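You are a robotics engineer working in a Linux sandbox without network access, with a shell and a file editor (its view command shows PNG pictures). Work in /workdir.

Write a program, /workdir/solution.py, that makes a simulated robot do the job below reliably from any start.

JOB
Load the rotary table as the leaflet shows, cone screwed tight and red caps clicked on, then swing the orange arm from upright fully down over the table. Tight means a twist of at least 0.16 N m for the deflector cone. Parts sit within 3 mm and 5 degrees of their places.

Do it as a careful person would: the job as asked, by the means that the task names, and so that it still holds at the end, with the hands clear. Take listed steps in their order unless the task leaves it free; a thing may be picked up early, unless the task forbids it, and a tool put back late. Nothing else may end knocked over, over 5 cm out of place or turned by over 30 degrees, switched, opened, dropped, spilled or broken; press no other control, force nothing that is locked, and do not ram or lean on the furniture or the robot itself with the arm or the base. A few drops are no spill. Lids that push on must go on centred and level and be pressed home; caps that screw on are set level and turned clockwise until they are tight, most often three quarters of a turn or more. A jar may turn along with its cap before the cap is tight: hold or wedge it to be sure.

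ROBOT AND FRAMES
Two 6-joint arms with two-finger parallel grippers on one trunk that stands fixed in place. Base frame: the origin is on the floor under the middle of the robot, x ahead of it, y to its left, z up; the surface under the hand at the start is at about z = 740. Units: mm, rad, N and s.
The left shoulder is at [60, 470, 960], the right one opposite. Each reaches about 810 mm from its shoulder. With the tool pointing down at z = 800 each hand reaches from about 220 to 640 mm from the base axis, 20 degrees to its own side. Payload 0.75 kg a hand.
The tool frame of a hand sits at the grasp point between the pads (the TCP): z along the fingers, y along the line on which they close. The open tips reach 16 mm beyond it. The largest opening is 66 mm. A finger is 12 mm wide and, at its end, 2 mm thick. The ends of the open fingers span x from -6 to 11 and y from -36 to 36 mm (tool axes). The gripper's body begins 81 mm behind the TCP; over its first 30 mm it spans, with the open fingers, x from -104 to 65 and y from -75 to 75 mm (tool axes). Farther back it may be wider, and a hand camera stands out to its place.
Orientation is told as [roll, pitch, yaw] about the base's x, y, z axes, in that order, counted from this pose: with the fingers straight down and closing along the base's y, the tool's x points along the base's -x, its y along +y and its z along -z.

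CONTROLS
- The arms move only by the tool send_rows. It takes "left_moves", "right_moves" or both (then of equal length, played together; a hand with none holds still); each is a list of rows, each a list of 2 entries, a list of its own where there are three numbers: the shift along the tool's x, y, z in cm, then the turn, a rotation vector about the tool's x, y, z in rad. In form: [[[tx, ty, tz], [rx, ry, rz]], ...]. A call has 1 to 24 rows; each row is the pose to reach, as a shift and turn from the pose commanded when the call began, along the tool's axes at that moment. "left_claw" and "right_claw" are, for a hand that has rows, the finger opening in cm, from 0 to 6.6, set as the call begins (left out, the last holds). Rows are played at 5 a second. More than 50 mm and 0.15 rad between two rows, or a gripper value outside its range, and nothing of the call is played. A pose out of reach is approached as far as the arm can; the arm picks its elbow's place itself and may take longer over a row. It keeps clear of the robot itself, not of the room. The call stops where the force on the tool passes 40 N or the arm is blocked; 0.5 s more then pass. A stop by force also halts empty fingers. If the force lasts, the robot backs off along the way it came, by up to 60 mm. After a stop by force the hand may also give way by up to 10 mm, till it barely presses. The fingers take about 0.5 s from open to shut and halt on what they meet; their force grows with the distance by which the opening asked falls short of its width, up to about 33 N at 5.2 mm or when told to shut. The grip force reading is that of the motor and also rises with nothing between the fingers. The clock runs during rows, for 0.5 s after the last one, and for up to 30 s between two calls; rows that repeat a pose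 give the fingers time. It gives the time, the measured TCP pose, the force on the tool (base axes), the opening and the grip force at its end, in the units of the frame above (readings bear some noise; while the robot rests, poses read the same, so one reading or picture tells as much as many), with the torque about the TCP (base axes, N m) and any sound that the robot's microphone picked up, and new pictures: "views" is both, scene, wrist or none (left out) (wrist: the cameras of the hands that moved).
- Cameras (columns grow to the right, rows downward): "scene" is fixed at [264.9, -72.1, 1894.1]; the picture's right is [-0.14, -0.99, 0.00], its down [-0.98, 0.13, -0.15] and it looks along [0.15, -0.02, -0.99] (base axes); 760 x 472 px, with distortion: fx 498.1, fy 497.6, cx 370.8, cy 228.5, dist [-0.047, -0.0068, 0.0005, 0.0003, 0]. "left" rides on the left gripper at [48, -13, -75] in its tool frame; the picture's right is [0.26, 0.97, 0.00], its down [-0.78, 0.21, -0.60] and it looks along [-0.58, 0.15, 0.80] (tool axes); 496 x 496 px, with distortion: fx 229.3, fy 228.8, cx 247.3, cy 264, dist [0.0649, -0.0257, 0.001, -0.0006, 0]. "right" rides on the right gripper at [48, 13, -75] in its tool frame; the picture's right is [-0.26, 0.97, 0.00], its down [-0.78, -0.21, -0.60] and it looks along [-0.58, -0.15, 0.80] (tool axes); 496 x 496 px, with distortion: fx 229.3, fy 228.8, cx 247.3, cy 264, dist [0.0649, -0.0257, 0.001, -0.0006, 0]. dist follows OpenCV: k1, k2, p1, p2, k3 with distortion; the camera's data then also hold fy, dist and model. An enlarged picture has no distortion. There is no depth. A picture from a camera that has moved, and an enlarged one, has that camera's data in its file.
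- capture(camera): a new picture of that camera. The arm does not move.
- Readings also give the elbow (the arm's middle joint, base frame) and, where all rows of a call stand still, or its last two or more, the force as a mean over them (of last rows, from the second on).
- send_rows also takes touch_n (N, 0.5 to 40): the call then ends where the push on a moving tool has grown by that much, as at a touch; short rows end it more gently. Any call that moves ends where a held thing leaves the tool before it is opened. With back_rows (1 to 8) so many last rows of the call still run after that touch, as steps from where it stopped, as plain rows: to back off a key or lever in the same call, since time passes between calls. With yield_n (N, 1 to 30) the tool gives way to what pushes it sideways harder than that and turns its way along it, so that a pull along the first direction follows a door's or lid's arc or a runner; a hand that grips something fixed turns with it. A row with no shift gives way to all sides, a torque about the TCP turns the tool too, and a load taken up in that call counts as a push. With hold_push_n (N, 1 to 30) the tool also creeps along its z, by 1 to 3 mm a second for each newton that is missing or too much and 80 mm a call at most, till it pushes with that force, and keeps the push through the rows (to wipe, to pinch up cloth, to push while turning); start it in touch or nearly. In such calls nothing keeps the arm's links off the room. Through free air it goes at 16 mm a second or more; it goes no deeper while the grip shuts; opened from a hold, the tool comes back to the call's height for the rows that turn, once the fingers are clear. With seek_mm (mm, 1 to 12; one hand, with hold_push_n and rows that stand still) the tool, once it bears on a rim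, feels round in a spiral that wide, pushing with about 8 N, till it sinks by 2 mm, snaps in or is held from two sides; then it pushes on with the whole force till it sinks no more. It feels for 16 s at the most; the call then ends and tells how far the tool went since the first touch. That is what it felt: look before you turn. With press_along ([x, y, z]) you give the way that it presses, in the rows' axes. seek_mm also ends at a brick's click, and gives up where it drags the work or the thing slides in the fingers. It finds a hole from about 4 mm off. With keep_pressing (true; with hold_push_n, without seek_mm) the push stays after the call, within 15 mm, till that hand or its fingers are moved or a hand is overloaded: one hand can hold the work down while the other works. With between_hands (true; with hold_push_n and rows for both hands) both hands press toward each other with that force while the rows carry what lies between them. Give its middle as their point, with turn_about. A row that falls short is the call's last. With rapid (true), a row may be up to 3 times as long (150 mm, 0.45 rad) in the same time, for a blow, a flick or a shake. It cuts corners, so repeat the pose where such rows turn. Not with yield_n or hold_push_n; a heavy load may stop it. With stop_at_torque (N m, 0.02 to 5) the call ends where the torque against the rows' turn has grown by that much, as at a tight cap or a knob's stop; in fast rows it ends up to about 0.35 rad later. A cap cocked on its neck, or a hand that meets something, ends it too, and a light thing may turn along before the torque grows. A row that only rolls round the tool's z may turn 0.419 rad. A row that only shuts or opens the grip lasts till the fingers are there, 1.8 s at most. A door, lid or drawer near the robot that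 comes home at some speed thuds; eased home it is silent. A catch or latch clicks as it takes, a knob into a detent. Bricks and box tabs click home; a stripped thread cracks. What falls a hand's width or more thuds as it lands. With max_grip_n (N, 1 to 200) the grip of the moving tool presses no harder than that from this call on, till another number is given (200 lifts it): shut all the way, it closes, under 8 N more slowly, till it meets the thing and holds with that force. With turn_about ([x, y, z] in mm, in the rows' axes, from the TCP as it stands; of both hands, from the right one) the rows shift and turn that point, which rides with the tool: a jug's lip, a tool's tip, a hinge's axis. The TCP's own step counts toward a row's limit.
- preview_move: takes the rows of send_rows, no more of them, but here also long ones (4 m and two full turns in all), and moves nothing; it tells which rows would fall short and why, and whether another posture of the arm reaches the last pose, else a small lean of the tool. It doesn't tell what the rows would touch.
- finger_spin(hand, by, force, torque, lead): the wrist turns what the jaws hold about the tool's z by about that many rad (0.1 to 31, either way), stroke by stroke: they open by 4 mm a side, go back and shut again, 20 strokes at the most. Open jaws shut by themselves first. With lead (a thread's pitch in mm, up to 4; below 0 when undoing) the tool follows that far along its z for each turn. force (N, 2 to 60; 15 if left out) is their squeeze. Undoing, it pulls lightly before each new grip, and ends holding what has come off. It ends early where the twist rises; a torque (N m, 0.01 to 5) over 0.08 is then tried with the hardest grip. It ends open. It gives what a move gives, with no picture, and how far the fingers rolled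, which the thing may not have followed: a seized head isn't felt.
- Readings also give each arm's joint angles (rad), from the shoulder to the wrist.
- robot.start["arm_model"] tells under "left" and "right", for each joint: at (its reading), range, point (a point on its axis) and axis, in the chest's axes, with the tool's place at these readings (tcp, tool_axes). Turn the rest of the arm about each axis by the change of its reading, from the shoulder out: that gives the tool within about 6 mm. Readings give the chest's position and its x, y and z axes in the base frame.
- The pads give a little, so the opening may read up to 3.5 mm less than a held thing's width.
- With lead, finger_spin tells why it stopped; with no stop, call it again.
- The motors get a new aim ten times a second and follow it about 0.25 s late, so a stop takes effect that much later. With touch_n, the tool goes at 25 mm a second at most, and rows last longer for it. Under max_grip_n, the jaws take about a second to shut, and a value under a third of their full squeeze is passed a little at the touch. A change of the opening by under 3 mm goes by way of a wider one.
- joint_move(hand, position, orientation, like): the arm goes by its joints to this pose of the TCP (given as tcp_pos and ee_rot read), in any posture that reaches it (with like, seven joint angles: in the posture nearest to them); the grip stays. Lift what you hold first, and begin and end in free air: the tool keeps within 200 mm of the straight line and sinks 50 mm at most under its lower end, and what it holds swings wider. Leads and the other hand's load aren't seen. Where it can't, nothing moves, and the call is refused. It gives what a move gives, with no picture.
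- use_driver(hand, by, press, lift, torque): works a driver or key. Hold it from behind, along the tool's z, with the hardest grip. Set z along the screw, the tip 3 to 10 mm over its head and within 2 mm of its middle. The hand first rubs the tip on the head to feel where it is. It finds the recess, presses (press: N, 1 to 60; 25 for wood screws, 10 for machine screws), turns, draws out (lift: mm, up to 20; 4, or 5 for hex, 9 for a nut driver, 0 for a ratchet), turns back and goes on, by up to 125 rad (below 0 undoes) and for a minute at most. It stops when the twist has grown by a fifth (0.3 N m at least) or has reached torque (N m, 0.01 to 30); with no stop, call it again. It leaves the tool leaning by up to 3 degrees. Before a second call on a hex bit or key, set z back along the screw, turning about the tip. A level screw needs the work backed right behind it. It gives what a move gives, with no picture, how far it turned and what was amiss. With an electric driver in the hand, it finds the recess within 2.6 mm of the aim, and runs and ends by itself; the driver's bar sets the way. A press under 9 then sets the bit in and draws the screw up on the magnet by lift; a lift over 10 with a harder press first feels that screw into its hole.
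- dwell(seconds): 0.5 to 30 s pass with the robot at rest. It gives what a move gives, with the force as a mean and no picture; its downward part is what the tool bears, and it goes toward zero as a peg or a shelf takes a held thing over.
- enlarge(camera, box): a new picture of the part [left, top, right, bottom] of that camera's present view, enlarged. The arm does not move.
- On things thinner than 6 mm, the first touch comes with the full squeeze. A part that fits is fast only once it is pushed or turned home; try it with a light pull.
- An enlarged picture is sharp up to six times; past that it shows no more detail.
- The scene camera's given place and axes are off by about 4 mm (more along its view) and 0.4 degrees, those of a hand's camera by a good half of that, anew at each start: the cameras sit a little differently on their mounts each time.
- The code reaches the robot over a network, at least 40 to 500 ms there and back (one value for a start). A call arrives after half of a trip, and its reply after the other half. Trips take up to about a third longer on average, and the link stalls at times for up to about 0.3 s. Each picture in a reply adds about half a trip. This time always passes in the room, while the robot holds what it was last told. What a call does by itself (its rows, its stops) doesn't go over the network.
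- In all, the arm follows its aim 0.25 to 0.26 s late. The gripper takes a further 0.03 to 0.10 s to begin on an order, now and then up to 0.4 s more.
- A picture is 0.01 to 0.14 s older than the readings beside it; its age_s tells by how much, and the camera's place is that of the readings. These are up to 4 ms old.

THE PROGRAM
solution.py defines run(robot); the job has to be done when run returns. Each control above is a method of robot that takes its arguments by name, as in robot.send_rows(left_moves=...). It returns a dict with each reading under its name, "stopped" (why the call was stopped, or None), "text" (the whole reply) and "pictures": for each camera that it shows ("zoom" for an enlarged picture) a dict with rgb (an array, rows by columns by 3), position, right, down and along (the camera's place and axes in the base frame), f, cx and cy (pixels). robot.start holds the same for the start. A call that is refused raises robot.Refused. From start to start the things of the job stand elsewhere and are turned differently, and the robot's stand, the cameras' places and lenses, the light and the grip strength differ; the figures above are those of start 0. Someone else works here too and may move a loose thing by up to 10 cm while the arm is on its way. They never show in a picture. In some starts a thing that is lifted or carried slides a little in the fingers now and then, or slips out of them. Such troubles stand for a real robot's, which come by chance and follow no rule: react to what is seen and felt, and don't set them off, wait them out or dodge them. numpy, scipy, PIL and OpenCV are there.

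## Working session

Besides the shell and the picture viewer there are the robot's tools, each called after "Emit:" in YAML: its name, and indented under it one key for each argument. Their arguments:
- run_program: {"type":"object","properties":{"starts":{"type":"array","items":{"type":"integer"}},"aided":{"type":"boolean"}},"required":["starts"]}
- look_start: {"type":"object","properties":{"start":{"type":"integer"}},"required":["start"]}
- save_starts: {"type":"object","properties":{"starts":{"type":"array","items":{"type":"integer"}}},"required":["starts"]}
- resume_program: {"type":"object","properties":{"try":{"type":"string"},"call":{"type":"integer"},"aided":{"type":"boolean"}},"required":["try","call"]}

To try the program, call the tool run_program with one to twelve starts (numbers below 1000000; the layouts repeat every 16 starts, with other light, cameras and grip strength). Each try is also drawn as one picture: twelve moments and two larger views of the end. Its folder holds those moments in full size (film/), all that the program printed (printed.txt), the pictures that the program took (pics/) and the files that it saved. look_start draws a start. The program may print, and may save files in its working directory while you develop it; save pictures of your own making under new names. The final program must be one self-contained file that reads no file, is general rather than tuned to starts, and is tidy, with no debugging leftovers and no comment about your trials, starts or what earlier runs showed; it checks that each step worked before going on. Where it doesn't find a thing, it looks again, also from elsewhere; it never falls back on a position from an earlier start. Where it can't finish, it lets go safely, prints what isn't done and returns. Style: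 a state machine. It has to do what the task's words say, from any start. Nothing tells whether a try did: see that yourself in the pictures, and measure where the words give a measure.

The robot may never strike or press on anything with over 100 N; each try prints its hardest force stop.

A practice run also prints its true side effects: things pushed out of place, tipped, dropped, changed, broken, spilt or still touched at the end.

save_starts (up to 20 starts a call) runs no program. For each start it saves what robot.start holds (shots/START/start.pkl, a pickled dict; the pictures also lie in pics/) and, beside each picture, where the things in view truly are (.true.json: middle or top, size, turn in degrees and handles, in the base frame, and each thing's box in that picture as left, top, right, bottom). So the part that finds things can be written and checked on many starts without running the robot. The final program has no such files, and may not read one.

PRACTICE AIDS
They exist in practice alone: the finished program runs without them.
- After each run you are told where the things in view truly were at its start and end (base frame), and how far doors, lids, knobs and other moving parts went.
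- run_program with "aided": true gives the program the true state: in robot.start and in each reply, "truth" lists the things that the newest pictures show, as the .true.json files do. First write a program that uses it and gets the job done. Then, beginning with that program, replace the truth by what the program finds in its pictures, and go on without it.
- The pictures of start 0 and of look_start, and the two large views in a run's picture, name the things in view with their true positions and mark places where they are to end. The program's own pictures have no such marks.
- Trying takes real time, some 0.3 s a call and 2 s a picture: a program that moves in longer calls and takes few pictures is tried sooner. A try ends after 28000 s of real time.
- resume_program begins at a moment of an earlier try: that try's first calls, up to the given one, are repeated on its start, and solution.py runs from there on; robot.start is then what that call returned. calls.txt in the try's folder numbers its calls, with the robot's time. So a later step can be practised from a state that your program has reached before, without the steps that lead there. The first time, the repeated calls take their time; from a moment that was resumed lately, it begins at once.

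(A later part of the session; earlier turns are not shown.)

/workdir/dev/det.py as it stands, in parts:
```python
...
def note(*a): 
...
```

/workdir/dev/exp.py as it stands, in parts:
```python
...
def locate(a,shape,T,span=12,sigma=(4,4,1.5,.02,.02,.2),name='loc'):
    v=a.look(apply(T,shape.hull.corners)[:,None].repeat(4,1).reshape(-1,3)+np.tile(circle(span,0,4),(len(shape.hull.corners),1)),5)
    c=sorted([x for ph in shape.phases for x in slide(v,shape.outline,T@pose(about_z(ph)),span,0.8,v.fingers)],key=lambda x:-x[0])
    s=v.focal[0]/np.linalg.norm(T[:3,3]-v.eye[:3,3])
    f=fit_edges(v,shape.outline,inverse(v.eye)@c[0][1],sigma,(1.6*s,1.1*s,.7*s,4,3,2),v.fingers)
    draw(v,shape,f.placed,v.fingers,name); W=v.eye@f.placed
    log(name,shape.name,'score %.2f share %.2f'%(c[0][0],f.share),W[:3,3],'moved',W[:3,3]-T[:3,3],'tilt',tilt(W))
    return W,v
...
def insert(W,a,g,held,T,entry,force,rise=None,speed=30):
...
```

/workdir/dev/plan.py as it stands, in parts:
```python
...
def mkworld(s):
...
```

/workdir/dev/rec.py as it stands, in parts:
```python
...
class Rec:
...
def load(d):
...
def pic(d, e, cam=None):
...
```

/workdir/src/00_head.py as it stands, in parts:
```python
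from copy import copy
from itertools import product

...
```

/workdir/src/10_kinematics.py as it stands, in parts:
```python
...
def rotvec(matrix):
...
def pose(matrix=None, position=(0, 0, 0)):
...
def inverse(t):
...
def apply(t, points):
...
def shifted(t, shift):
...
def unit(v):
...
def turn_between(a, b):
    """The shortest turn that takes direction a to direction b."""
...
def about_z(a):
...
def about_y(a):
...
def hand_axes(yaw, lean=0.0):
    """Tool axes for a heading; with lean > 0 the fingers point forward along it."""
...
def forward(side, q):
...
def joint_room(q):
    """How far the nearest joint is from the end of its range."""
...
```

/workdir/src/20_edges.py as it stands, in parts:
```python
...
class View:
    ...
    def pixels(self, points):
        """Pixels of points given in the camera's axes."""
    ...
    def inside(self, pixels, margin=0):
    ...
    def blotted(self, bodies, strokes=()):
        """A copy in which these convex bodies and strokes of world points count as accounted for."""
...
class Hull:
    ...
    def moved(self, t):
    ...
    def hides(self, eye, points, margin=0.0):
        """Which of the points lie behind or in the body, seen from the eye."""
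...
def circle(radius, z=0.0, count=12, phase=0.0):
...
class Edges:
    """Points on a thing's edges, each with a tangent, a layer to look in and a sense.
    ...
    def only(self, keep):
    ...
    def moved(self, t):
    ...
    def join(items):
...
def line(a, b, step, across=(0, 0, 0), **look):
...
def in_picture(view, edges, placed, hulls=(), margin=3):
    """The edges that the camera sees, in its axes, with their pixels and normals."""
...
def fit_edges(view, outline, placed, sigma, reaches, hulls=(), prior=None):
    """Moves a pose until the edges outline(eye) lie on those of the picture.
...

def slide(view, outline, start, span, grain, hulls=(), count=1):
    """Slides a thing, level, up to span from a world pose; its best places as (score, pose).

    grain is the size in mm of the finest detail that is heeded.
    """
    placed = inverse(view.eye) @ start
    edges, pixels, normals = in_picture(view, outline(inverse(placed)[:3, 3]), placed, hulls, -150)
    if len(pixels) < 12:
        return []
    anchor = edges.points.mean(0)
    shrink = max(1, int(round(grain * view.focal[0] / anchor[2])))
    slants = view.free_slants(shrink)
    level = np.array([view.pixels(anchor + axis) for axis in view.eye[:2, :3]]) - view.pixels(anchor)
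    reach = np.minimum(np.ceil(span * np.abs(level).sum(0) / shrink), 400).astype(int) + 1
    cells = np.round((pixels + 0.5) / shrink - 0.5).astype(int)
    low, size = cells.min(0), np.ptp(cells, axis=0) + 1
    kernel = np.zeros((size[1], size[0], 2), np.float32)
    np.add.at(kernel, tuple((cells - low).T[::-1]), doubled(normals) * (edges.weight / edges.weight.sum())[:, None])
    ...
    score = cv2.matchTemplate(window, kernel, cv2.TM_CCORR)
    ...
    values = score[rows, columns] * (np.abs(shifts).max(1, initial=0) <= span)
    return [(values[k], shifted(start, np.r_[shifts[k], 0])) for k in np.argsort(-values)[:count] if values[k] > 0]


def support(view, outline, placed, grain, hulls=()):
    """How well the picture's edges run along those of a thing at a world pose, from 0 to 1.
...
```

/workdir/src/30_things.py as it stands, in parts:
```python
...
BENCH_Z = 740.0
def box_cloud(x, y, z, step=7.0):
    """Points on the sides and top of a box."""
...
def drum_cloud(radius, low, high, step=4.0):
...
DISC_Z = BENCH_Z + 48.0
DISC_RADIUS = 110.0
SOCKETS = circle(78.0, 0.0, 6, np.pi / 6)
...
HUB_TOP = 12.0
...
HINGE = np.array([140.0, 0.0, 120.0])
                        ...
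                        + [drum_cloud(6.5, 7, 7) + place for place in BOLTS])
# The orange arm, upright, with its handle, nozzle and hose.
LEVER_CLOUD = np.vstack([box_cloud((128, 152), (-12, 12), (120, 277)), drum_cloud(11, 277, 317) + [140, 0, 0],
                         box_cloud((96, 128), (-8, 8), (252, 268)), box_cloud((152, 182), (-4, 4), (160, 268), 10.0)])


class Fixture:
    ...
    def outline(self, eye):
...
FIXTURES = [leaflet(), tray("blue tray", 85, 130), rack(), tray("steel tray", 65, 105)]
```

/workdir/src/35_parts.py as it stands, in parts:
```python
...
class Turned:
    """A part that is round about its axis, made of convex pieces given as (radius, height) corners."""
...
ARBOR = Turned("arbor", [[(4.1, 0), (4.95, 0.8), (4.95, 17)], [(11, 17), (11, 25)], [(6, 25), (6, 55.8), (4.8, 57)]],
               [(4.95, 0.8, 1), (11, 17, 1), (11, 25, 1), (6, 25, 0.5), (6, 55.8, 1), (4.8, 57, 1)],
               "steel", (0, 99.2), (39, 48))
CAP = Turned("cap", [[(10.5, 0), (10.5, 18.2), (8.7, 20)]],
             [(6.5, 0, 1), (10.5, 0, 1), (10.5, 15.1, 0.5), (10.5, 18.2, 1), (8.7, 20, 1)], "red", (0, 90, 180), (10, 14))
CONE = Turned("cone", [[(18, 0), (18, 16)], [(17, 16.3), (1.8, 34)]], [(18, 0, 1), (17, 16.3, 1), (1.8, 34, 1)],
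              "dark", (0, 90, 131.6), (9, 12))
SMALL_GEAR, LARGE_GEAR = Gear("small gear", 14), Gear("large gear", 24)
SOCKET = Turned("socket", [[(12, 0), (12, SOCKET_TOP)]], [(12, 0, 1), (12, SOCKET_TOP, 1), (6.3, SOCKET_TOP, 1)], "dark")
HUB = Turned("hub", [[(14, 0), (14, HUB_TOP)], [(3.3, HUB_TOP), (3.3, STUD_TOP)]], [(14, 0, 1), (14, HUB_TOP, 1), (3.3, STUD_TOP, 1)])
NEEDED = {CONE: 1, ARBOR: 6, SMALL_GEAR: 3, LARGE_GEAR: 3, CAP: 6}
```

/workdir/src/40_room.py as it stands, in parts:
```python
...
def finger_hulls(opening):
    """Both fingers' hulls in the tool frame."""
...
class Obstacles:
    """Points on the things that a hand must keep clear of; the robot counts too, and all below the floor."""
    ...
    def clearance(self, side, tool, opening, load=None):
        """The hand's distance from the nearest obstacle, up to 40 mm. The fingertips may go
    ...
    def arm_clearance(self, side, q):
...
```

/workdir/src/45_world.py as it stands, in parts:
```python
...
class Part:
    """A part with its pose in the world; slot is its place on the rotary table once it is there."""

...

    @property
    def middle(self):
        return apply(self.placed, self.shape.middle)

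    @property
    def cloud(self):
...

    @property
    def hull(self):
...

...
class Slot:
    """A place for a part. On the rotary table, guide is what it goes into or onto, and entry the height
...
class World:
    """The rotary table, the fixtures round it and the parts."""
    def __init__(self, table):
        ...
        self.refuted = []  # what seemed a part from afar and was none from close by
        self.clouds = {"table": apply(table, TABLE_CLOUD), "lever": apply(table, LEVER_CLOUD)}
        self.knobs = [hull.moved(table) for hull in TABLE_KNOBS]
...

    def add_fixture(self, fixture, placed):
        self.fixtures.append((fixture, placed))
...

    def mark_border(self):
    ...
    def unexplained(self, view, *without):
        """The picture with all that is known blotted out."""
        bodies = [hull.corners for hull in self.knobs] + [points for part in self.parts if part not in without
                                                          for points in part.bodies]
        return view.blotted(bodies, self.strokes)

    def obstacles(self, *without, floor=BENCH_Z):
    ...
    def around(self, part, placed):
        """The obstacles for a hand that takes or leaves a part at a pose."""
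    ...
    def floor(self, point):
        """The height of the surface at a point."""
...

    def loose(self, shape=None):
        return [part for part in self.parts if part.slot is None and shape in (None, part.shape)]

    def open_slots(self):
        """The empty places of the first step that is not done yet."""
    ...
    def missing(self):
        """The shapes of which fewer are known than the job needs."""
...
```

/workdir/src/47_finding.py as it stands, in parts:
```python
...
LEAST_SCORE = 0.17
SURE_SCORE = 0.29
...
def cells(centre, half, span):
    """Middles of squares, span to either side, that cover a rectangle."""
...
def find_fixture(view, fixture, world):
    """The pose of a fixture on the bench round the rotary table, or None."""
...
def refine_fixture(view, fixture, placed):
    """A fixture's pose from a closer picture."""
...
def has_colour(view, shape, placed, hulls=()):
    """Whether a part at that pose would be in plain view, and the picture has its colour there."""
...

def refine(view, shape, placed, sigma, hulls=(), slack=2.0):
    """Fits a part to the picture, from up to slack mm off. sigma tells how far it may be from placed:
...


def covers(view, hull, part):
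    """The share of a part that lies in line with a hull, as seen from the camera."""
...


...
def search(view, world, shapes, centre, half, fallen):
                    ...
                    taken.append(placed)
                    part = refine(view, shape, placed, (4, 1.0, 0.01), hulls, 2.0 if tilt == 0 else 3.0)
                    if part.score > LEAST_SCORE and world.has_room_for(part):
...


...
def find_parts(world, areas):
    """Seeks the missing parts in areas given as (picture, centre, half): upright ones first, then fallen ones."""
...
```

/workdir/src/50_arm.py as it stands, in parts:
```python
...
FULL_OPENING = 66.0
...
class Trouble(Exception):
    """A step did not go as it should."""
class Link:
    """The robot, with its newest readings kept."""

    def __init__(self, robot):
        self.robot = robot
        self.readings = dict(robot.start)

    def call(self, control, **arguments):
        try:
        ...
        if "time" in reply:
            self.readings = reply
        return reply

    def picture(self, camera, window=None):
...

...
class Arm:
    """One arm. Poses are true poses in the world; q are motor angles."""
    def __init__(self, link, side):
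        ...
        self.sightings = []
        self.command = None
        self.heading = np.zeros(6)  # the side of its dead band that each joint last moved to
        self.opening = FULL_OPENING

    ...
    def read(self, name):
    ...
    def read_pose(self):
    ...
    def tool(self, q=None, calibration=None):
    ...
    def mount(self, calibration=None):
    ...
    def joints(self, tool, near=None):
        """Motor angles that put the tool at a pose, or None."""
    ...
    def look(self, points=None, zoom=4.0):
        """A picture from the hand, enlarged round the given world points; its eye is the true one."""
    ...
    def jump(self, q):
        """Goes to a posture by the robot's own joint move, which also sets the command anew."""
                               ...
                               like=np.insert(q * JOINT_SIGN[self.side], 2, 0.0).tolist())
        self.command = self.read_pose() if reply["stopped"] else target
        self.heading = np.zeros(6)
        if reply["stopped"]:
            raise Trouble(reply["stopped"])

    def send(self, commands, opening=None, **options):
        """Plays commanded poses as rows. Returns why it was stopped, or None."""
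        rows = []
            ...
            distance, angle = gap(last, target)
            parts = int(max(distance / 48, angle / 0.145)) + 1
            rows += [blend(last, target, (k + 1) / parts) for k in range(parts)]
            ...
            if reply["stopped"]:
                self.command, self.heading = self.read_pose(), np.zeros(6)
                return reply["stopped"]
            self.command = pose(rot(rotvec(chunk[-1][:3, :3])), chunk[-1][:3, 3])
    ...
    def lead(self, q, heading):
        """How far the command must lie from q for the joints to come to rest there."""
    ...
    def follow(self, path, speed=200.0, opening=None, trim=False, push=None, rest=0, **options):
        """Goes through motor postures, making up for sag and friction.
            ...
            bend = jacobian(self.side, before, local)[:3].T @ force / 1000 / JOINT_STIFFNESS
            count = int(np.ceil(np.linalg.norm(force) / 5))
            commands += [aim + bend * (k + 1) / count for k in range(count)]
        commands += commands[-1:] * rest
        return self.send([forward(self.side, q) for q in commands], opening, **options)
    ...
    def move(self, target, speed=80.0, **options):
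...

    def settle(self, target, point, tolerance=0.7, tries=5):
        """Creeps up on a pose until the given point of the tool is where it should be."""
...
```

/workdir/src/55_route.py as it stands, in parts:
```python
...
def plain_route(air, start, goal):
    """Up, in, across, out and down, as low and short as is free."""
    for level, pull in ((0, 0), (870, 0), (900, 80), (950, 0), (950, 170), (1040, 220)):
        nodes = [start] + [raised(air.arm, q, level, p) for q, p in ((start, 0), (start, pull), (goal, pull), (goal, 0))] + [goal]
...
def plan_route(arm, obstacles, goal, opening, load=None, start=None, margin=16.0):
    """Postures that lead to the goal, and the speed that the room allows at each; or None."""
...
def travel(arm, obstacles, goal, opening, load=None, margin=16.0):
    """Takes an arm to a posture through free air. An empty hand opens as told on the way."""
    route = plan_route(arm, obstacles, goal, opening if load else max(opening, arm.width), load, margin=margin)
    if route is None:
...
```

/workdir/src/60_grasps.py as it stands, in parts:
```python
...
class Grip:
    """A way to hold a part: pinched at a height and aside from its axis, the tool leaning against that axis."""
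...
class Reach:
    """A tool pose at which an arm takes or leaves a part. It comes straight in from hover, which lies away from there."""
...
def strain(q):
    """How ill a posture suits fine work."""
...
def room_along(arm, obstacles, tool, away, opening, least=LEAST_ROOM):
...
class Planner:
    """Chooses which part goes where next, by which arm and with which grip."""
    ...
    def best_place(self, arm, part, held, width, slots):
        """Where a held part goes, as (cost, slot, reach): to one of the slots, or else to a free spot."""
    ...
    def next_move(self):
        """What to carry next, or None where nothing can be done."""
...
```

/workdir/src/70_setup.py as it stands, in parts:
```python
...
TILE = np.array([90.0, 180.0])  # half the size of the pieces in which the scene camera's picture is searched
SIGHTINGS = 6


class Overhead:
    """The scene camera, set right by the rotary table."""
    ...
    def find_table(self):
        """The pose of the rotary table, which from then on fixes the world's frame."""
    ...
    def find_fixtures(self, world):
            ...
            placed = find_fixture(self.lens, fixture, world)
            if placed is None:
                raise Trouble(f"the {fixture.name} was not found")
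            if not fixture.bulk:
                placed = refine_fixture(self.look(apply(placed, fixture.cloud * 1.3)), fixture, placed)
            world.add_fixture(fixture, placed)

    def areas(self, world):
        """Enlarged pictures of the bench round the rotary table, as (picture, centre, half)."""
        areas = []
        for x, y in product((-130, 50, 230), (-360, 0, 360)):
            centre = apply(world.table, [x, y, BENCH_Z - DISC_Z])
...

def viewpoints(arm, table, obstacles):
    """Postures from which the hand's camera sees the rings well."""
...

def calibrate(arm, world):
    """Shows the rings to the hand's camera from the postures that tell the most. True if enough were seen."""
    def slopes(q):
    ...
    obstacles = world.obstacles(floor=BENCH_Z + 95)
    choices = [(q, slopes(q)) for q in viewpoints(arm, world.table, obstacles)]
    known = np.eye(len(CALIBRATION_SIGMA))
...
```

```bash
cd /workdir; export OMP_NUM_THREADS=1 OPENBLAS_NUM_THREADS=1; python3 - <<'E'
import sys; sys.path.insert(0,'dev')
import rec,glob,pickle,numpy as np
R=rec.load('runs/009_start0')
for e in R:
    if e[3].get('heard'): print(e[0],repr(e[3]['heard']))
print(list(R[107][3].keys()))
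for s in range(16):
    t,e=pickle.load(open(glob.glob(f'/workdir/runs/01[23]_start{s}')[0]+'/bench.pkl','rb')); c=t[:3,3]
    print(s,c[:2].round(),round(np.degrees(np.arctan2(t[1,0],t[0,0]))),'R',round(np.hypot(c[0]-60,c[1]+470)),'L',round(np.hypot(c[0]-60,c[1]-470)))
E
sed -n 1,60p runs/010_start0/log.txt | cut -c1-170 | tail -18
```

```text
107 'snap'
['stopped', 'text', 'time', 'left_tcp_pos', 'left_ee_rot', 'left_force', 'left_wrist_torque', 'left_gripper_width', 'left_grip_force', 'left_joint angles', 'left_elbow', 'right_tcp_pos', 'right_ee_rot', 'right_force', 'right_wrist_torque', 'right_gripper_width', 'right_grip_force', 'right_joint angles', 'right_elbow', "right joints allow a turn about the tool's z of", 'chest position', 'chest axes', 'heard', 'pictures']
0 [ 506. -168.] 0 R 539 L 778
1 [ 454. -317.] 0 R 423 L 880
2 [ 455. -228.] 0 R 463 L 802
3 [ 453. -322.] 0 R 419 L 884
4 [ 456. -320.] 0 R 423 L 884
5 [ 453. -320.] 0 R 421 L 882
6 [ 451. -317.] 0 R 420 L 878
7 [ 461. -177.] 0 R 496 L 761
8 [ 447. -117.] 0 R 524 L 702
9 [ 451. -121.] 0 R 524 L 708
10 [ 462. -165.] 0 R 504 L 752
11 [ 461. -322.] 0 R 427 L 887
12 [ 460. -315.] 0 R 429 L 881
13 [ 445. -120.] 0 R 520 L 705
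14 [ 454. -219.] 0 R 467 L 794
15 [ 456. -322.] 0 R 423 L 885
[34] None q6 2.697 lag6 0.0063 pos [-0.54 -1.15 29.92] tq [0.09, -0.23, 0.03] F [1.1, 0.9, -0.1] w 34.8 10.0 None 302.3
[35] None q6 2.721 lag6 0.0116 pos [-0.33 -1.05 29.71] tq [-0.04, 0.0, 0.02] F [6.8, 3.3, 4.4] w 34.9 9.9 None 303.5
[36] None q6 2.755 lag6 0.0082 pos [-0.53 -1.05 29.81] tq [0.14, -0.12, 0.01] F [2.2, 1.2, 0.8] w 34.9 10.1 None 304.8
[40] left cone score 0.73 share 0.56 [ 505.99 -168.45  801.98] moved [-0.17 -0.6   1.98] tilt [0.81 0.72]
[40] saved
[46] grip q6 1.115 lag6 0.0024 pos [136.79   0.05 303.91] tq [0.03, 0.1, 0.06] F [-6.4, -4.0, 0.0] w 21.6 16.6 None 324.4
[47] phi 5.0 at 4.824404736400766 179.31001293690218 -0.7172303774363367 None [8.0, 4.3, 0.9] [0.05, -0.03, 0.15] 21.6 None 1.0, 0.0], [0.0001, 0.0, 1.0]]
[48] phi 10.0 at 9.872143742073048 179.2833357832402 -0.6738929796325266 None [7.0, 5.5, 0.4] [0.09, -0.03, 0.11] 21.6 None 1.0, 0.0], [0.0001, 0.0, 1.0]]
[49] phi 20.0 at 19.715761760368245 178.49587777680975 -0.5346241743861551 None [5.1, 5.9, 0.8] [-0.01, 0.04, -0.21] 21.6 None 0, 1.0, 0.0], [0.0, 0.0, 1.0]]
[50] phi 29.999999999999996 at 29.722954938354636 177.89430995892815 -0.715616404341455 None [6.2, 4.9, -0.3] [0.08, -0.04, 0.03] 21.6 None 0, 1.0, 0.0], [0.0, 0.0, 1.0]]
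[51] phi 45.0 at 44.969977883125445 176.5642364768529 -0.5062970478985902 None [6.4, 5.5, -0.3] [0.01, -0.09, 0.09] 21.6 None 1.0, 0.0], [0.0001, 0.0, 1.0]]
[52] phi 59.99999999999999 at 59.86316724575031 175.41487452944816 -0.24492227563652325 None [7.6, 3.8, 0.0] [-0.01, -0.07, 0.12] 21.6 None .0001], [0.0003, 0.0001, 1.0]]
[53] phi 75.0 at 73.8327226650097 174.48085968993715 -0.4323524221680445 None [10.7, 4.8, -0.7] [0.06, -0.04, 0.11] 21.6 None .0002], [0.0003, 0.0002, 1.0]]
[54] phi 85.0 at 82.74086917581732 173.26727985110725 -0.42290688585402847 None [12.2, 6.7, 1.6] [0.13, -0.1, 0.04] 21.8 None .0002], [0.0003, 0.0002, 1.0]]
[55] phi 90.0 at 86.40411826475612 172.6948536182694 -0.2761935911789758 None [4.3, 2.3, 8.6] [0.1, 0.02, 0.12] 21.8 None  -0.0001], [0.0, 0.0001, 1.0]]
[56] phi 93.0 at 87.17577123439364 172.26424415941548 -0.15137507070554723 None [-1.9, -3.1, 15.9] [-0.03, 0.06, 0.05] 21.8 None .0, 0.0], [-0.0003, 0.0, 1.0]]
[57] phi 96.00000000000001 at 89.94895383525879 171.08616078780673 -0.041664779802641605 None [-2.2, -3.8, 16.1] [-0.01, -0.23, 0.08] 21.8 None .0, 0.0], [-0.0003, 0.0, 1
[64] [ 506.17 -167.86  788.  ] [0. 0. 0.]
```

```bash
cd /workdir; cp -r src dev/cache/src_backup_0000; python3 - <<'E'
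import re
def sub(f,a,b,n=1):
    s=open(f).read(); assert s.count(a)>=1,(f,a); open(f,'w').write(s.replace(a,b) if n==0 else s.replace(a,b,n))
# slide along any plane
sub('src/20_edges.py','''def slide(view, outline, start, span, grain, hulls=(), count=1):
    """Slides a thing, level, up to span from a world pose; its best places as (score, pose).
''','''def slide(view, outline, start, span, grain, hulls=(), count=1, axes=np.eye(3)[:2]):
    """Slides a thing along two axes, up to span from a world pose; its best places as (score, pose).
''')
sub('src/20_edges.py','for axis in view.eye[:2, :3]])','for axis in axes @ view.eye[:3, :3]])')
sub('src/20_edges.py','shifted(start, np.r_[shifts[k], 0]))','shifted(start, shifts[k] @ axes))')
# refine in any axes
s=open('src/47_finding.py').read()
a=s.index('def refine(view'); b=s.index('def covers(')
s=s[:a]+'''def refine(view, shape, placed, sigma, hulls=(), slack=2.0, axes=None):
    """Fits a part to the picture, from up to slack mm off.

    sigma tells how far it may shift along and turn about the axes; unless given, these are level with x along its heading.
    """
    scale = view.focal[0] / np.linalg.norm(apply(placed, shape.middle) - view.eye[:3, 3])
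    axes = about_z(np.arctan2(placed[1, 2], placed[0, 2])) if axes is None else axes
    centred = pose(axes, apply(placed, shape.middle))
    inner = inverse(centred) @ placed
    step = max(0.8, 1.2 / scale)
    fit = fit_edges(view, lambda eye: shape.outline(apply(inverse(inner), eye), step).moved(inner), inverse(view.eye) @ centred,
                    sigma, np.maximum(scale * slack * np.array([1, 0.75, 0.5, 0.3, 0.2, 0.15]), 1.5), hulls)
    placed = view.eye @ fit.placed @ inner
    return Part(shape, placed, support(view, shape.outline, placed, 0.5, hulls) or 0.0)


def at_rest(placed, height=1.0, tilt=0.01):
    """The sigma for refining a part that rests on a surface."""
    return [4, 4, height, tilt, tilt if abs(placed[2, 2]) > 0.99 else max(tilt, 0.1), 0.2]


'''+s[b:]
s=s.replace("refine(view, shape, placed, (4, 1.0, 0.01), hulls,","refine(view, shape, placed, at_rest(placed), hulls,")
open('src/47_finding.py','w').write(s)
# world
sub('src/45_world.py','''    @property
    def bodies(self):
        return [apply(self.placed, solid.corners) for solid in self.shape.solids]
''','''    @property
    def solids(self):
        return [solid.moved(self.placed) for solid in self.shape.solids]
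''')
sub('src/45_world.py','''        bodies = [hull.corners for hull in self.knobs] + [points for part in self.parts if part not in without
                                                          for points in part.bodies]
        return view.blotted(bodies, self.strokes)
''','''        return view.blotted([hull.corners for hull in self.knobs + self.solids(*without)], self.strokes)

    def solids(self, *without):
        return [solid for part in self.parts if part not in without for solid in part.solids]
''')
sub('src/45_world.py','''    def loose(self, shape=None):''','''    def replace(self, old, new):
        self.parts[self.parts.index(old)] = new

    def loose(self, shape=None):''')
# link and arm
sub('src/50_arm.py','''    """The robot, with its newest readings kept."""''','''    """The robot, with its newest readings and the sounds so far kept."""''')
sub('src/50_arm.py','''        self.readings = dict(robot.start)
''','''        self.readings = dict(robot.start)
        self.heard = ""
''')
sub('src/50_arm.py','''            self.readings = reply
''','''            self.readings = reply
            self.heard += str(reply.get("heard") or "")
''')
sub('src/50_arm.py','''        self.command = None
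        self.heading''','''        self.command = None
        self.adrift = True  # whether the command is only roughly known, as after a stop
        self.heading''')
sub('src/50_arm.py','''        self.command = self.read_pose() if reply["stopped"] else target
        self.heading = np.zeros(6)
        if reply["stopped"]:
            raise Trouble(reply["stopped"])
''','''        self.command, self.heading, self.adrift = target, np.zeros(6), False
        if reply["stopped"]:
            self.halted()
            raise Trouble(reply["stopped"])

    def halted(self):
        self.command, self.heading, self.adrift = self.read_pose(), np.zeros(6), True

    def anchor(self):
        """Makes the command known again after a stop. The hand must be in free air."""
        if self.adrift:
            q = self.q
            try:
                self.jump(q + self.lead(q, np.zeros(6)))
            except Trouble:
                self.command = forward(self.side, self.q + self.lead(self.q, self.heading))
''')
sub('src/50_arm.py','''                self.command, self.heading = self.read_pose(), np.zeros(6)
                return reply["stopped"]''','''                self.halted()
                return reply["stopped"]''')
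sub('src/50_arm.py','''    def send(self, commands, opening=None, **options):
        """Plays commanded poses as rows. Returns why it was stopped, or None."""''','''    def send(self, commands, opening=None, turn=0.145, **options):
        """Plays commanded poses as rows that turn by no more than told. Returns why it was stopped, or None."""''')
sub('src/50_arm.py','angle / 0.145)) + 1','angle / turn)) + 1')
s=open('src/50_arm.py').read()
a=s.index('    def settle(')
s=s[:a]+'''    def come_in(self, target, way, halts, speed):
        """Comes up to a pose from a direction, halting at the given distances to mend the aim."""
        for distance in halts:
            self.move(shifted(target, distance * unit(way)), speed, trim=True, rest=1)

    def press(self, target, force, point):
        """Holds a pose and presses down at a point."""
        q = self.joints(target, self.q)
        stopped = self.follow([self.q if q is None else q], 30.0, push=(-force * UP, point), rest=1)
        if stopped:
            raise Trouble(stopped)

    def roll(self, angle, step, **options):
        """Turns the hand about its own axis, by step a row. Returns why it was stopped, or None."""
        turns = np.linspace(0, angle, int(abs(angle) / step) + 2)[1:]
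        return self.send([self.command @ pose(about_z(turn)) for turn in turns], turn=0.41, **options)

    def grip(self, force=200.0):
        self.send([self.command] * (3 if force > 33 else 5), 0.0, max_grip_n=force)

    def let_go(self, opening):
        """Takes the strain off what is held and opens the fingers."""
        self.follow([self.q], 30.0)
        self.send([self.command] * 3, opening)
'''
open('src/50_arm.py','w').write(s)
# routes: go over things that may have been moved, and anchor first
sub('src/55_route.py','''    for level, pull in ((0, 0), (870, 0), (900, 80), (950, 0), (950, 170), (1040, 220)):''','''    near = gap(air.arm.tool(start), air.arm.tool(goal))[0] < 60
    for level, pull in ((0 if near else 860, 0), (890, 0), (900, 80), (950, 0), (950, 170), (1040, 220)):''')
sub('src/55_route.py','''    route = plan_route(arm, obstacles, goal, opening if load else max(opening, arm.width), load, margin=margin)''','''    arm.anchor()
    route = plan_route(arm, obstacles, goal, opening if load else max(opening, arm.width), load, margin=margin)''')
E
cat > src/65_looking.py <<'E'
# ---------------------------------------------------------------- close looks from the hand

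CLOSE_SCORE = 0.2


def spread_out(points, span):
    return (points[:, None] + circle(span, 0, 4)).reshape(-1, 3)


def turned_about(placed, turn, point):
    return pose(rot(turn), point) @ pose(None, -point) @ placed


def in_the_way(view, hulls, points):
    """The fingers and those of the hulls that hide any of the points, in the camera's axes."""
    return view.fingers + [hull.moved(inverse(view.eye)) for hull in hulls if hull.hides(view.eye[:3, 3], points).any()]


def best_fit(view, shape, starts, span, sigma, hulls, axes=None):
    """Slides a part round each start, level or with axes across the picture, and refines the best places."""
    plane = np.eye(3)[:2] if axes is None else view.eye[:3, :2].T
    hits = [hit for start in starts for hit in slide(view, shape.outline, start, span, 0.8, hulls, 2, plane)]
    fits = [refine(view, shape, placed, sigma, hulls, 1.6, axes) for _, placed in sorted(hits, key=lambda hit: -hit[0])[:4]]
    return max(fits, key=lambda part: part.score, default=Part(shape, starts[0]))


def locate(arm, world, part, span=14.0):
    """Looks for a resting part near where it is thought to be, then also higher up and askew. The part as seen, or None."""
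    shape, region = part.shape, spread_out(part.cloud[::3], span)
    view = arm.look(region, 5.0)
    hulls = in_the_way(view, world.knobs + world.bulk + world.solids(part), region)
    upright = abs(part.placed[2, 2]) > 0.99
    starts = [turned_about(part.placed, turn * UP, part.middle) for turn in (shape.phases if upright else (0, -0.15, 0.15))]
    seen = best_fit(view, shape, starts, span, at_rest(part.placed, 1.5, 0.02), hulls)
    note("locate", view, part, seen, hulls)
    if seen.score < 1.3 * CLOSE_SCORE:
        starts = [shifted(turned_about(start, turn, part.middle), rise * UP)
                  for start in starts[::2] for turn in [np.zeros(3), *circle(0.25, 0, 6)] for rise in (0, 10, 24)]
        askew = best_fit(view, shape, starts, span + 6, at_rest(part.placed, 5.0, 0.12), hulls)
        note("askew", view, part, askew, hulls)
        seen = askew if askew.score > 1.2 * seen.score else seen
    return seen if seen.score > CLOSE_SCORE else None


def pinched(shape, held):
    """A part's pose in the tool frame once the fingers have squeezed it square between them."""
    axis = unit(held[:3, 2] * [1, 0, 1])
    return pose(turn_between(held[:3, 2], axis) @ held[:3, :3], apply(held, shape.middle) * [1, 0, 1] - shape.height / 2 * axis)


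def in_hand(view, shape, held):
    """The pose in the tool frame of a part that was held so but may have slid since, or None."""
    sigma, axes, best = [3, 1, 3, 0.02, 0.12, 0.02], view.tool[:3, :3], None
    axes = np.c_[np.cross(axes[:, 1], axes @ held[:3, 2]), axes[:, 1], axes @ held[:3, 2]]
    for span, pitches in ((4, [0]), (12, np.linspace(-0.6, 0.6, 9))):
        starts = [view.tool @ turned_about(held, [0, pitch, 0], PINCH) @ pose(about_z(phase))
                  for pitch in pitches for phase in shape.phases]
        seen = best_fit(view, shape, starts, span, sigma[:5] + [0.2], view.fingers, rot(rotvec(axes)))
        note("in hand", view, Part(shape, view.tool @ held), seen, view.fingers)
        best = seen if best is None or seen.score > 1.1 * best.score else best
        if best.score > 1.5 * CLOSE_SCORE:
            break
    return inverse(view.tool) @ best.placed if best.score > 0.7 * CLOSE_SCORE else None


def table_offset(view, world, slot, part):
    """How far from its place the hand sees the rotary table round a slot; part is the one that is at or over it."""
    eye, guide = view.eye[:3, 3], slot.guide
    twins = [other for other in world.parts if gap(other.placed, guide.placed)[0] < 3]
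    rings = RINGS.moved(world.table)
    rings = rings.only(~np.any([knob.hides(eye, rings.points, 0.8) for knob in world.knobs], axis=0))
    edges = Edges.join([rings, guide.shape.outline(apply(inverse(guide.placed), eye)).moved(guide.placed)])
    hulls = in_the_way(view, world.bulk + world.solids(*twins) + part.solids, edges.points)
    edges = edges.moved(inverse(slot.placed))
    scale = view.focal[0] / np.linalg.norm(eye - slot.placed[:3, 3])
    fit = fit_edges(view, lambda eye: edges, inverse(view.eye) @ slot.placed, [1.5, 1.5, 1.0, 0.004, 0.004, 0.004],
                    np.maximum(scale * np.array([2.4, 1.6, 1.0, 0.6, 0.5]), 1.5), hulls)
    offset = (view.eye @ fit.placed)[:3, 3] - slot.placed[:3, 3]
    note("offset", view, edges, fit, hulls, offset)
    return offset if fit.share > 0.3 and fit.count > 25 and np.linalg.norm(offset) < 4 else np.zeros(3)


def on_slot(arm, world, part, slot):
    """Looks at a part that should sit in a slot. The part as seen there, seated or stuck higher up, or None."""
    shape, there = part.shape, Part(part.shape, slot.placed)
    region = np.vstack([spread_out(there.cloud[::3], 8.0), apply(slot.guide.placed, circle(34))])
    view = arm.look(region, 5.0)
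    offset = table_offset(view, world, slot, there)
    below = [other for other in world.parts if gap(other.placed, slot.guide.placed)[0] < 3 and other.top < there.top]
    knobs = [knob for knob in world.knobs if shape is not CONE]
    hulls = in_the_way(view, knobs + world.bulk + world.solids(part, *below), there.cloud)
    starts = [shifted(slot.placed, offset + rise * UP) @ pose(about_z(phase))
              for rise in np.arange(-3, slot.entry + 3, 1.5) for phase in shape.phases]
    starts.sort(key=lambda placed: -(support(view, shape.outline, placed, 1.0, hulls) or 0))
    seen = max((refine(view, shape, placed, [0.4, 0.4, 2, 0.015, 0.015, 0.2], hulls, 1.2) for placed in starts[:3]),
               key=lambda part: part.score)
    note("on slot", view, Part(shape, shifted(slot.placed, offset)), seen, hulls)
    seen.placed = shifted(seen.placed, -offset)
    return seen if seen.score > CLOSE_SCORE else None
E
```

```text
(no output)
```

```bash
cd /workdir; python3 - <<'E'
def sub(f,a,b,n=1):
    s=open(f).read(); assert s.count(a)>=1,(f,a); open(f,'w').write(s.replace(a,b,n))
sub('src/50_arm.py','''            count = int(np.ceil(np.linalg.norm(force) / 5))
            commands += [aim + bend * (k + 1) / count for k in range(count)]''','''            count = int(np.ceil(np.linalg.norm(force) / 5))
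            self.heading = np.clip(self.heading + bend / 0.0008, -1, 1)
            commands += [before + self.lead(before, self.heading) + bend * (k + 1) / count for k in range(count)]''')
sub('src/50_arm.py','''    def press(self, target, force, point):
        """Holds a pose and presses down at a point."""
        q = self.joints(target, self.q)
        stopped = self.follow([self.q if q is None else q], 30.0, push=(-force * UP, point), rest=1)''','''    def press(self, force, point):
        """Presses down at a world point, from where the tool is."""
        stopped = self.follow([self.q], 30.0, push=(-force * UP, point), rest=1)''')
# lever in its own frame
sub('src/30_things.py','''# The orange arm, upright, with its handle, nozzle and hose.
LEVER_CLOUD = np.vstack([box_cloud((128, 152), (-12, 12), (120, 277)), drum_cloud(11, 277, 317) + [140, 0, 0],
                         box_cloud((96, 128), (-8, 8), (252, 268)), box_cloud((152, 182), (-4, 4), (160, 268), 10.0)])
''','''# The orange arm, the lever for short, with its nozzle and hose; its frame sits on the hinge with z up the bar.
BAR_CLOUD = np.vstack([box_cloud((-12, 12), (-12, 12), (0, 157)), box_cloud((-44, -12), (-8, 8), (132, 148)),
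                       box_cloud((12, 42), (-4, 4), (40, 148), 10.0)])
LEVER_CLOUD = np.vstack([BAR_CLOUD, drum_cloud(11, 157, 197)])
''')
sub('src/45_world.py','''"lever": apply(table, LEVER_CLOUD)}''','''"lever": apply(self.lever(0.0), LEVER_CLOUD)}''')
sub('src/45_world.py','''    def add_fixture(''','''    def lever(self, angle):
        """The lever's pose when it is swung down by an angle."""
        return self.table @ pose(about_y(-angle), HINGE)

    def add_fixture(''')
sub('src/35_parts.py','''NEEDED =''','''HANDLE = Turned("handle", [[(11, 157), (11, 195), (9, 197)]], [(11, 157, 1), (11, 195, 1), (9, 197, 1)], "dark")
NOZZLE = Turned("nozzle", [[(9.5, 12), (9.5, 28)], [(6.5, 28), (6.5, 44)]], [(9.5, 28, 1), (6.5, 44, 1)])
NEEDED =''')
# setup
sub('src/70_setup.py','''            if placed is None:
                raise Trouble(f"the {fixture.name} was not found")
            if not fixture.bulk:
                placed = refine_fixture(self.look(apply(placed, fixture.cloud * 1.3)), fixture, placed)
            world.add_fixture(fixture, placed)
''','''            if placed is None:
                placed = find_fixture(self.look(apply(world.table, box((-250, 400), (-600, 600), (-48, 0)).corners)), fixture, world)
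            if placed is not None and not fixture.bulk:
                placed = refine_fixture(self.look(apply(placed, fixture.cloud * 1.3)), fixture, placed)
            if placed is not None:
                world.add_fixture(fixture, placed)
''')
sub('src/70_setup.py','''        """Enlarged pictures of the bench round the rotary table, as (picture, centre, half)."""
        areas = []
''','''        """Enlarged pictures of the rotary table and the bench round it, as (picture, centre, half)."""
        areas = [(self.look(apply(world.table, circle(135))), world.table[:3, 3], (DISC_RADIUS, DISC_RADIUS))]
''')
s=open('src/70_setup.py').read()
a=s.index('def viewpoints('); b=s.index('def calibrate(')
s=s[:a]+'''def viewpoints(arm, points, obstacles, hulls=(), seed=0):
    """Postures with room round the hand from which its camera looks at the points, each with the share of them that it sees."""
    centre = points.mean(0)
    outward = np.arctan2(*(centre - SHOULDER[arm.side])[1::-1])
    fingers = [hull.moved(inverse(arm.mount())) for hull in finger_hulls(FULL_OPENING)]
    low, high = [-2.3, 0.1, 0.0, -0.5, -0.4, -0.9], [2.3, 1.1, 1.0, 0.5, 0.4, 0.9]
    for turn, slant, share, lean, roll, twist in np.random.default_rng(seed).uniform(low, high, (6000, 6)):
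        distance = 190 + 380 * share * slant ** 2
        axes = hand_axes(outward + turn, slant + lean - 0.3) @ rot([roll, 0, 0]) @ about_z(twist)
        eye = centre - distance * (about_z(outward + turn) @ [np.sin(slant), 0, -np.cos(slant)])
        tool = pose(axes, eye - axes @ arm.mount()[:3, 3])
        q = arm.joints(tool)
        if q is not None and q[4] > 0.3 and joint_room(q) > 0.15:
            local = apply(inverse(tool @ arm.mount()), points)
            seen = arm.lens.inside(arm.lens.pixels(local), 40) & (local[:, 2] > 10)
            seen &= ~np.any([hull.hides(np.zeros(3), local, 2) for hull in fingers] + [hull.hides(eye, points) for hull in hulls], axis=0)
            if seen.mean() > 0.3 and min(obstacles.clearance(arm.side, tool, FULL_OPENING), obstacles.arm_clearance(arm.side, q)) >= 39:
                yield q, seen.mean()


def search_squares(world, eye):
    """The workplace in squares, as their middles and the points in them to look at; first those that are hidden from the eye."""
    centre, squares = world.table[:3, 3], []
    for middle in cells(apply(world.table, [50, 0, BENCH_Z - DISC_Z]), (270, 540), SQUARE):
        points = np.array([point + 10 * UP for point in cells(middle, (SQUARE, SQUARE), 6.0) if world.floor(point) < DISC_Z])
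        points = points[np.all([hull.distance(points) > 8 for hull in world.bulk], axis=0)] if len(points) else points
        if len(points) > 10:
            hidden = np.any([hull.hides(eye, points) for hull in world.bulk], axis=0)
            squares.append((hidden.sum() - np.linalg.norm(middle - centre) / 1000, middle, points[hidden] if hidden.sum() > 4 else points))
    squares += [(4, middle, middle + circle(40, 10)) for middle in cells(centre, (DISC_RADIUS, DISC_RADIUS), SQUARE - 5)]
    return [square[1:] for square in sorted(squares, key=lambda square: -square[0])]


'''+s[b:]
s=s.replace('''    choices = [(q, slopes(q)) for q in viewpoints(arm, world.table, obstacles)]''','''    postures = (q for q, share in viewpoints(arm, apply(world.table, SOCKETS), obstacles) if share > 0.8)
    choices = [(q, slopes(q)) for q in islice(postures, 150)]''')
s=s.replace('SIGHTINGS = 6\n','SQUARE = 60.0  # half the side of the squares that a hand\'s camera searches\nSIGHTINGS = 6\n')
open('src/70_setup.py','w').write(s)
sub('src/00_head.py','import product','import islice, product')
E
cat > src/80_handling.py <<'E'
# ---------------------------------------------------------------- handling parts

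PAD_GIVE = 1.2  # by how much the opening reads less than the width of what is held
DITHER = np.vstack([np.zeros(3), circle(1.5, 0, 3)])


def aligned(tool, old, new, point=(0, 0, 0)):
    """The tool pose that stands to a part at new as it stood to it at old, turned no more than it must be."""
    turn = turn_between(old[:3, 2], new[:3, 2])
    return pose(turn @ tool[:3, :3], apply(new, point) + turn @ (tool[:3, 3] - apply(old, point)))


def holds(arm, width):
    return abs(arm.width + PAD_GIVE - width) < 3.0


def close_on(arm, tool, away, width, force=200.0, halts=(12, 0)):
    """Brings the open fingers in to a tool pose and shuts them on what should be of that width."""
    arm.come_in(tool, away, halts, 60.0)
    if np.linalg.norm(apply(arm.tool(), PINCH) - apply(tool, PINCH)) > 2.0:
        arm.come_in(tool, away, [0], 40.0)
    note("at", apply(arm.tool(), PINCH) - apply(tool, PINCH))
    if (apply(arm.tool(), PINCH) - apply(tool, PINCH)) @ unit(away) > 4.5:
        raise Trouble("the fingers met something on the way in")
    arm.grip(force)
    if not holds(arm, width):
        raise Trouble(f"the fingers shut to {arm.width:.0f} mm, not on the {width:.0f} mm expected")


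def insert(arm, slot, tool, held):
    """Lowers a held part into its slot and presses it home. True if it got there."""
    def rise():
        note("rise", (arm.tool() @ held)[:3, 3] - foot, arm.read("force"), arm.width)
        return (arm.tool() @ held)[2, 3] - foot[2]

    foot, clicks = (tool @ held)[:3, 3], slot.shape is CAP
    for halt in (9.0, 5.5, 2.5):
        arm.come_in(tool, UP, [slot.entry + halt], 45.0)
        if np.linalg.norm(((arm.tool() @ held)[:3, 3] - foot)[:2]) < 0.6 or rise() < slot.entry + 3.5:
            break
    arm.link.heard = ""
    arm.come_in(tool, UP, [max(slot.entry - 7, 0)], 25.0)
    if rise() > slot.entry - 2.5:
        return False
    arm.come_in(tool, UP, [0], 40.0)
    for force in slot.push + np.array([0, 0, 6, 12]):
        arm.press(force, foot)
        if rise() < 1.5 and (not clicks or "snap" in arm.link.heard):
            return True
    return False


def set_down(arm, tool, held):
    arm.come_in(tool, UP, (8, -0.5), 50.0)
    arm.press(1.5, (tool @ held)[:3, 3])


# ---------------------------------------------------------------- screwing the cone on

SCREW_GRIP = Grip(CONE, 9.0, 0.0, -PINCH[0])
SCREW_OPENING = 48.0
STROKE = 2.6  # the wrist turns from this far to one side to as far to the other
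PITCH = 1.25
FIRM_TWIST = 0.3  # what the wrist must read, its own friction included, for the cone to be tight for sure


def wound_back(arm, table, height):
    """The tool pose, with the wrist turned back, at which to grip the cone when its foot is at a height; or None."""
    for spin in SPINS[::8]:
        q = arm.joints(table @ pose(None, height * UP) @ spin @ inverse(SCREW_GRIP.held))
        if q is not None:
            return arm.tool(np.r_[q[:5], -STROKE])
    return None


def stroke(arm):
    """Turns the gripped cone clockwise, in small steps once it resists. True if it is tight before the wrist has to go back."""
    wary, firm = 0, 0
    for _ in range(60):
        left = STROKE - arm.q[5]
        if firm == 2 or left < (0.1 if not wary else -0.25):
            break
        stopped = arm.roll(0.045, 0.025) if wary else arm.roll(min(left, 2.7), 0.12, stop_at_torque=0.12)
        if stopped and "torque" not in stopped:
            raise Trouble(stopped)
        twist = arm.read("wrist_torque")[2]
        note("twist", arm.q[5], twist, bool(stopped), arm.tool()[:3, 3], arm.read("force"))
        wary = 3 if stopped or twist > 0.16 else max(wary - 1, 0)
        firm = firm + 1 if twist >= FIRM_TWIST else 0
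    return firm == 2


def tighten(arm, table, height):
    """Screws the cone down, stroke by stroke, from a height. The hand starts and ends open."""
    for _ in range(7):
        close_on(arm, wound_back(arm, table, height), UP, SCREW_GRIP.width, 22.0, (12, 5, 0))
        arm.press(2.0, table[:3, 3])
        tight = stroke(arm)
        height = max(height - PITCH * STROKE / np.pi, HUB_TOP)
        arm.let_go(SCREW_OPENING)
        if tight:
            return
        arm.roll(-STROKE - arm.q[5], 0.4)
    raise Trouble("the cone does not get tight")


# ---------------------------------------------------------------- swinging the lever

LEVER_OPENING = 50.0
LEVER_DOWN = np.radians(87.0)
LEVER_AIM = np.radians(93.0)  # a little past its stop


def on_handle(world, angle, spin, lean):
    """The tool pose that pinches the handle; the handle can pivot between the fingers, which changes the lean."""
    return world.lever(angle) @ spin @ pose(hand_axes(0.0, lean), 178 * UP) @ pose(None, -PINCH * [1, 1, 0.5])


def plan_swing(arm, world, start):
    """The best way to take the lever down from an angle, as (cost, tool poses); or None."""
    angles = np.linspace(start, LEVER_AIM, 13)
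    fixed = world.obstacles("lever").points
    rooms = [Obstacles([fixed, apply(world.lever(angle), BAR_CLOUD)], DISC_Z) for angle in angles]

    def cost(k, spin, lean):
        tool = on_handle(world, angles[k], spin, lean)
        away = -60 * tool[:3, 2] * (k in (0, 12))
        effort = max(strain(arm.joints(tool)), strain(arm.joints(shifted(tool, away))))
        room = room_along(arm, rooms[k], tool, away, LEVER_OPENING if away.any() else 22.0) if effort < np.inf else 0
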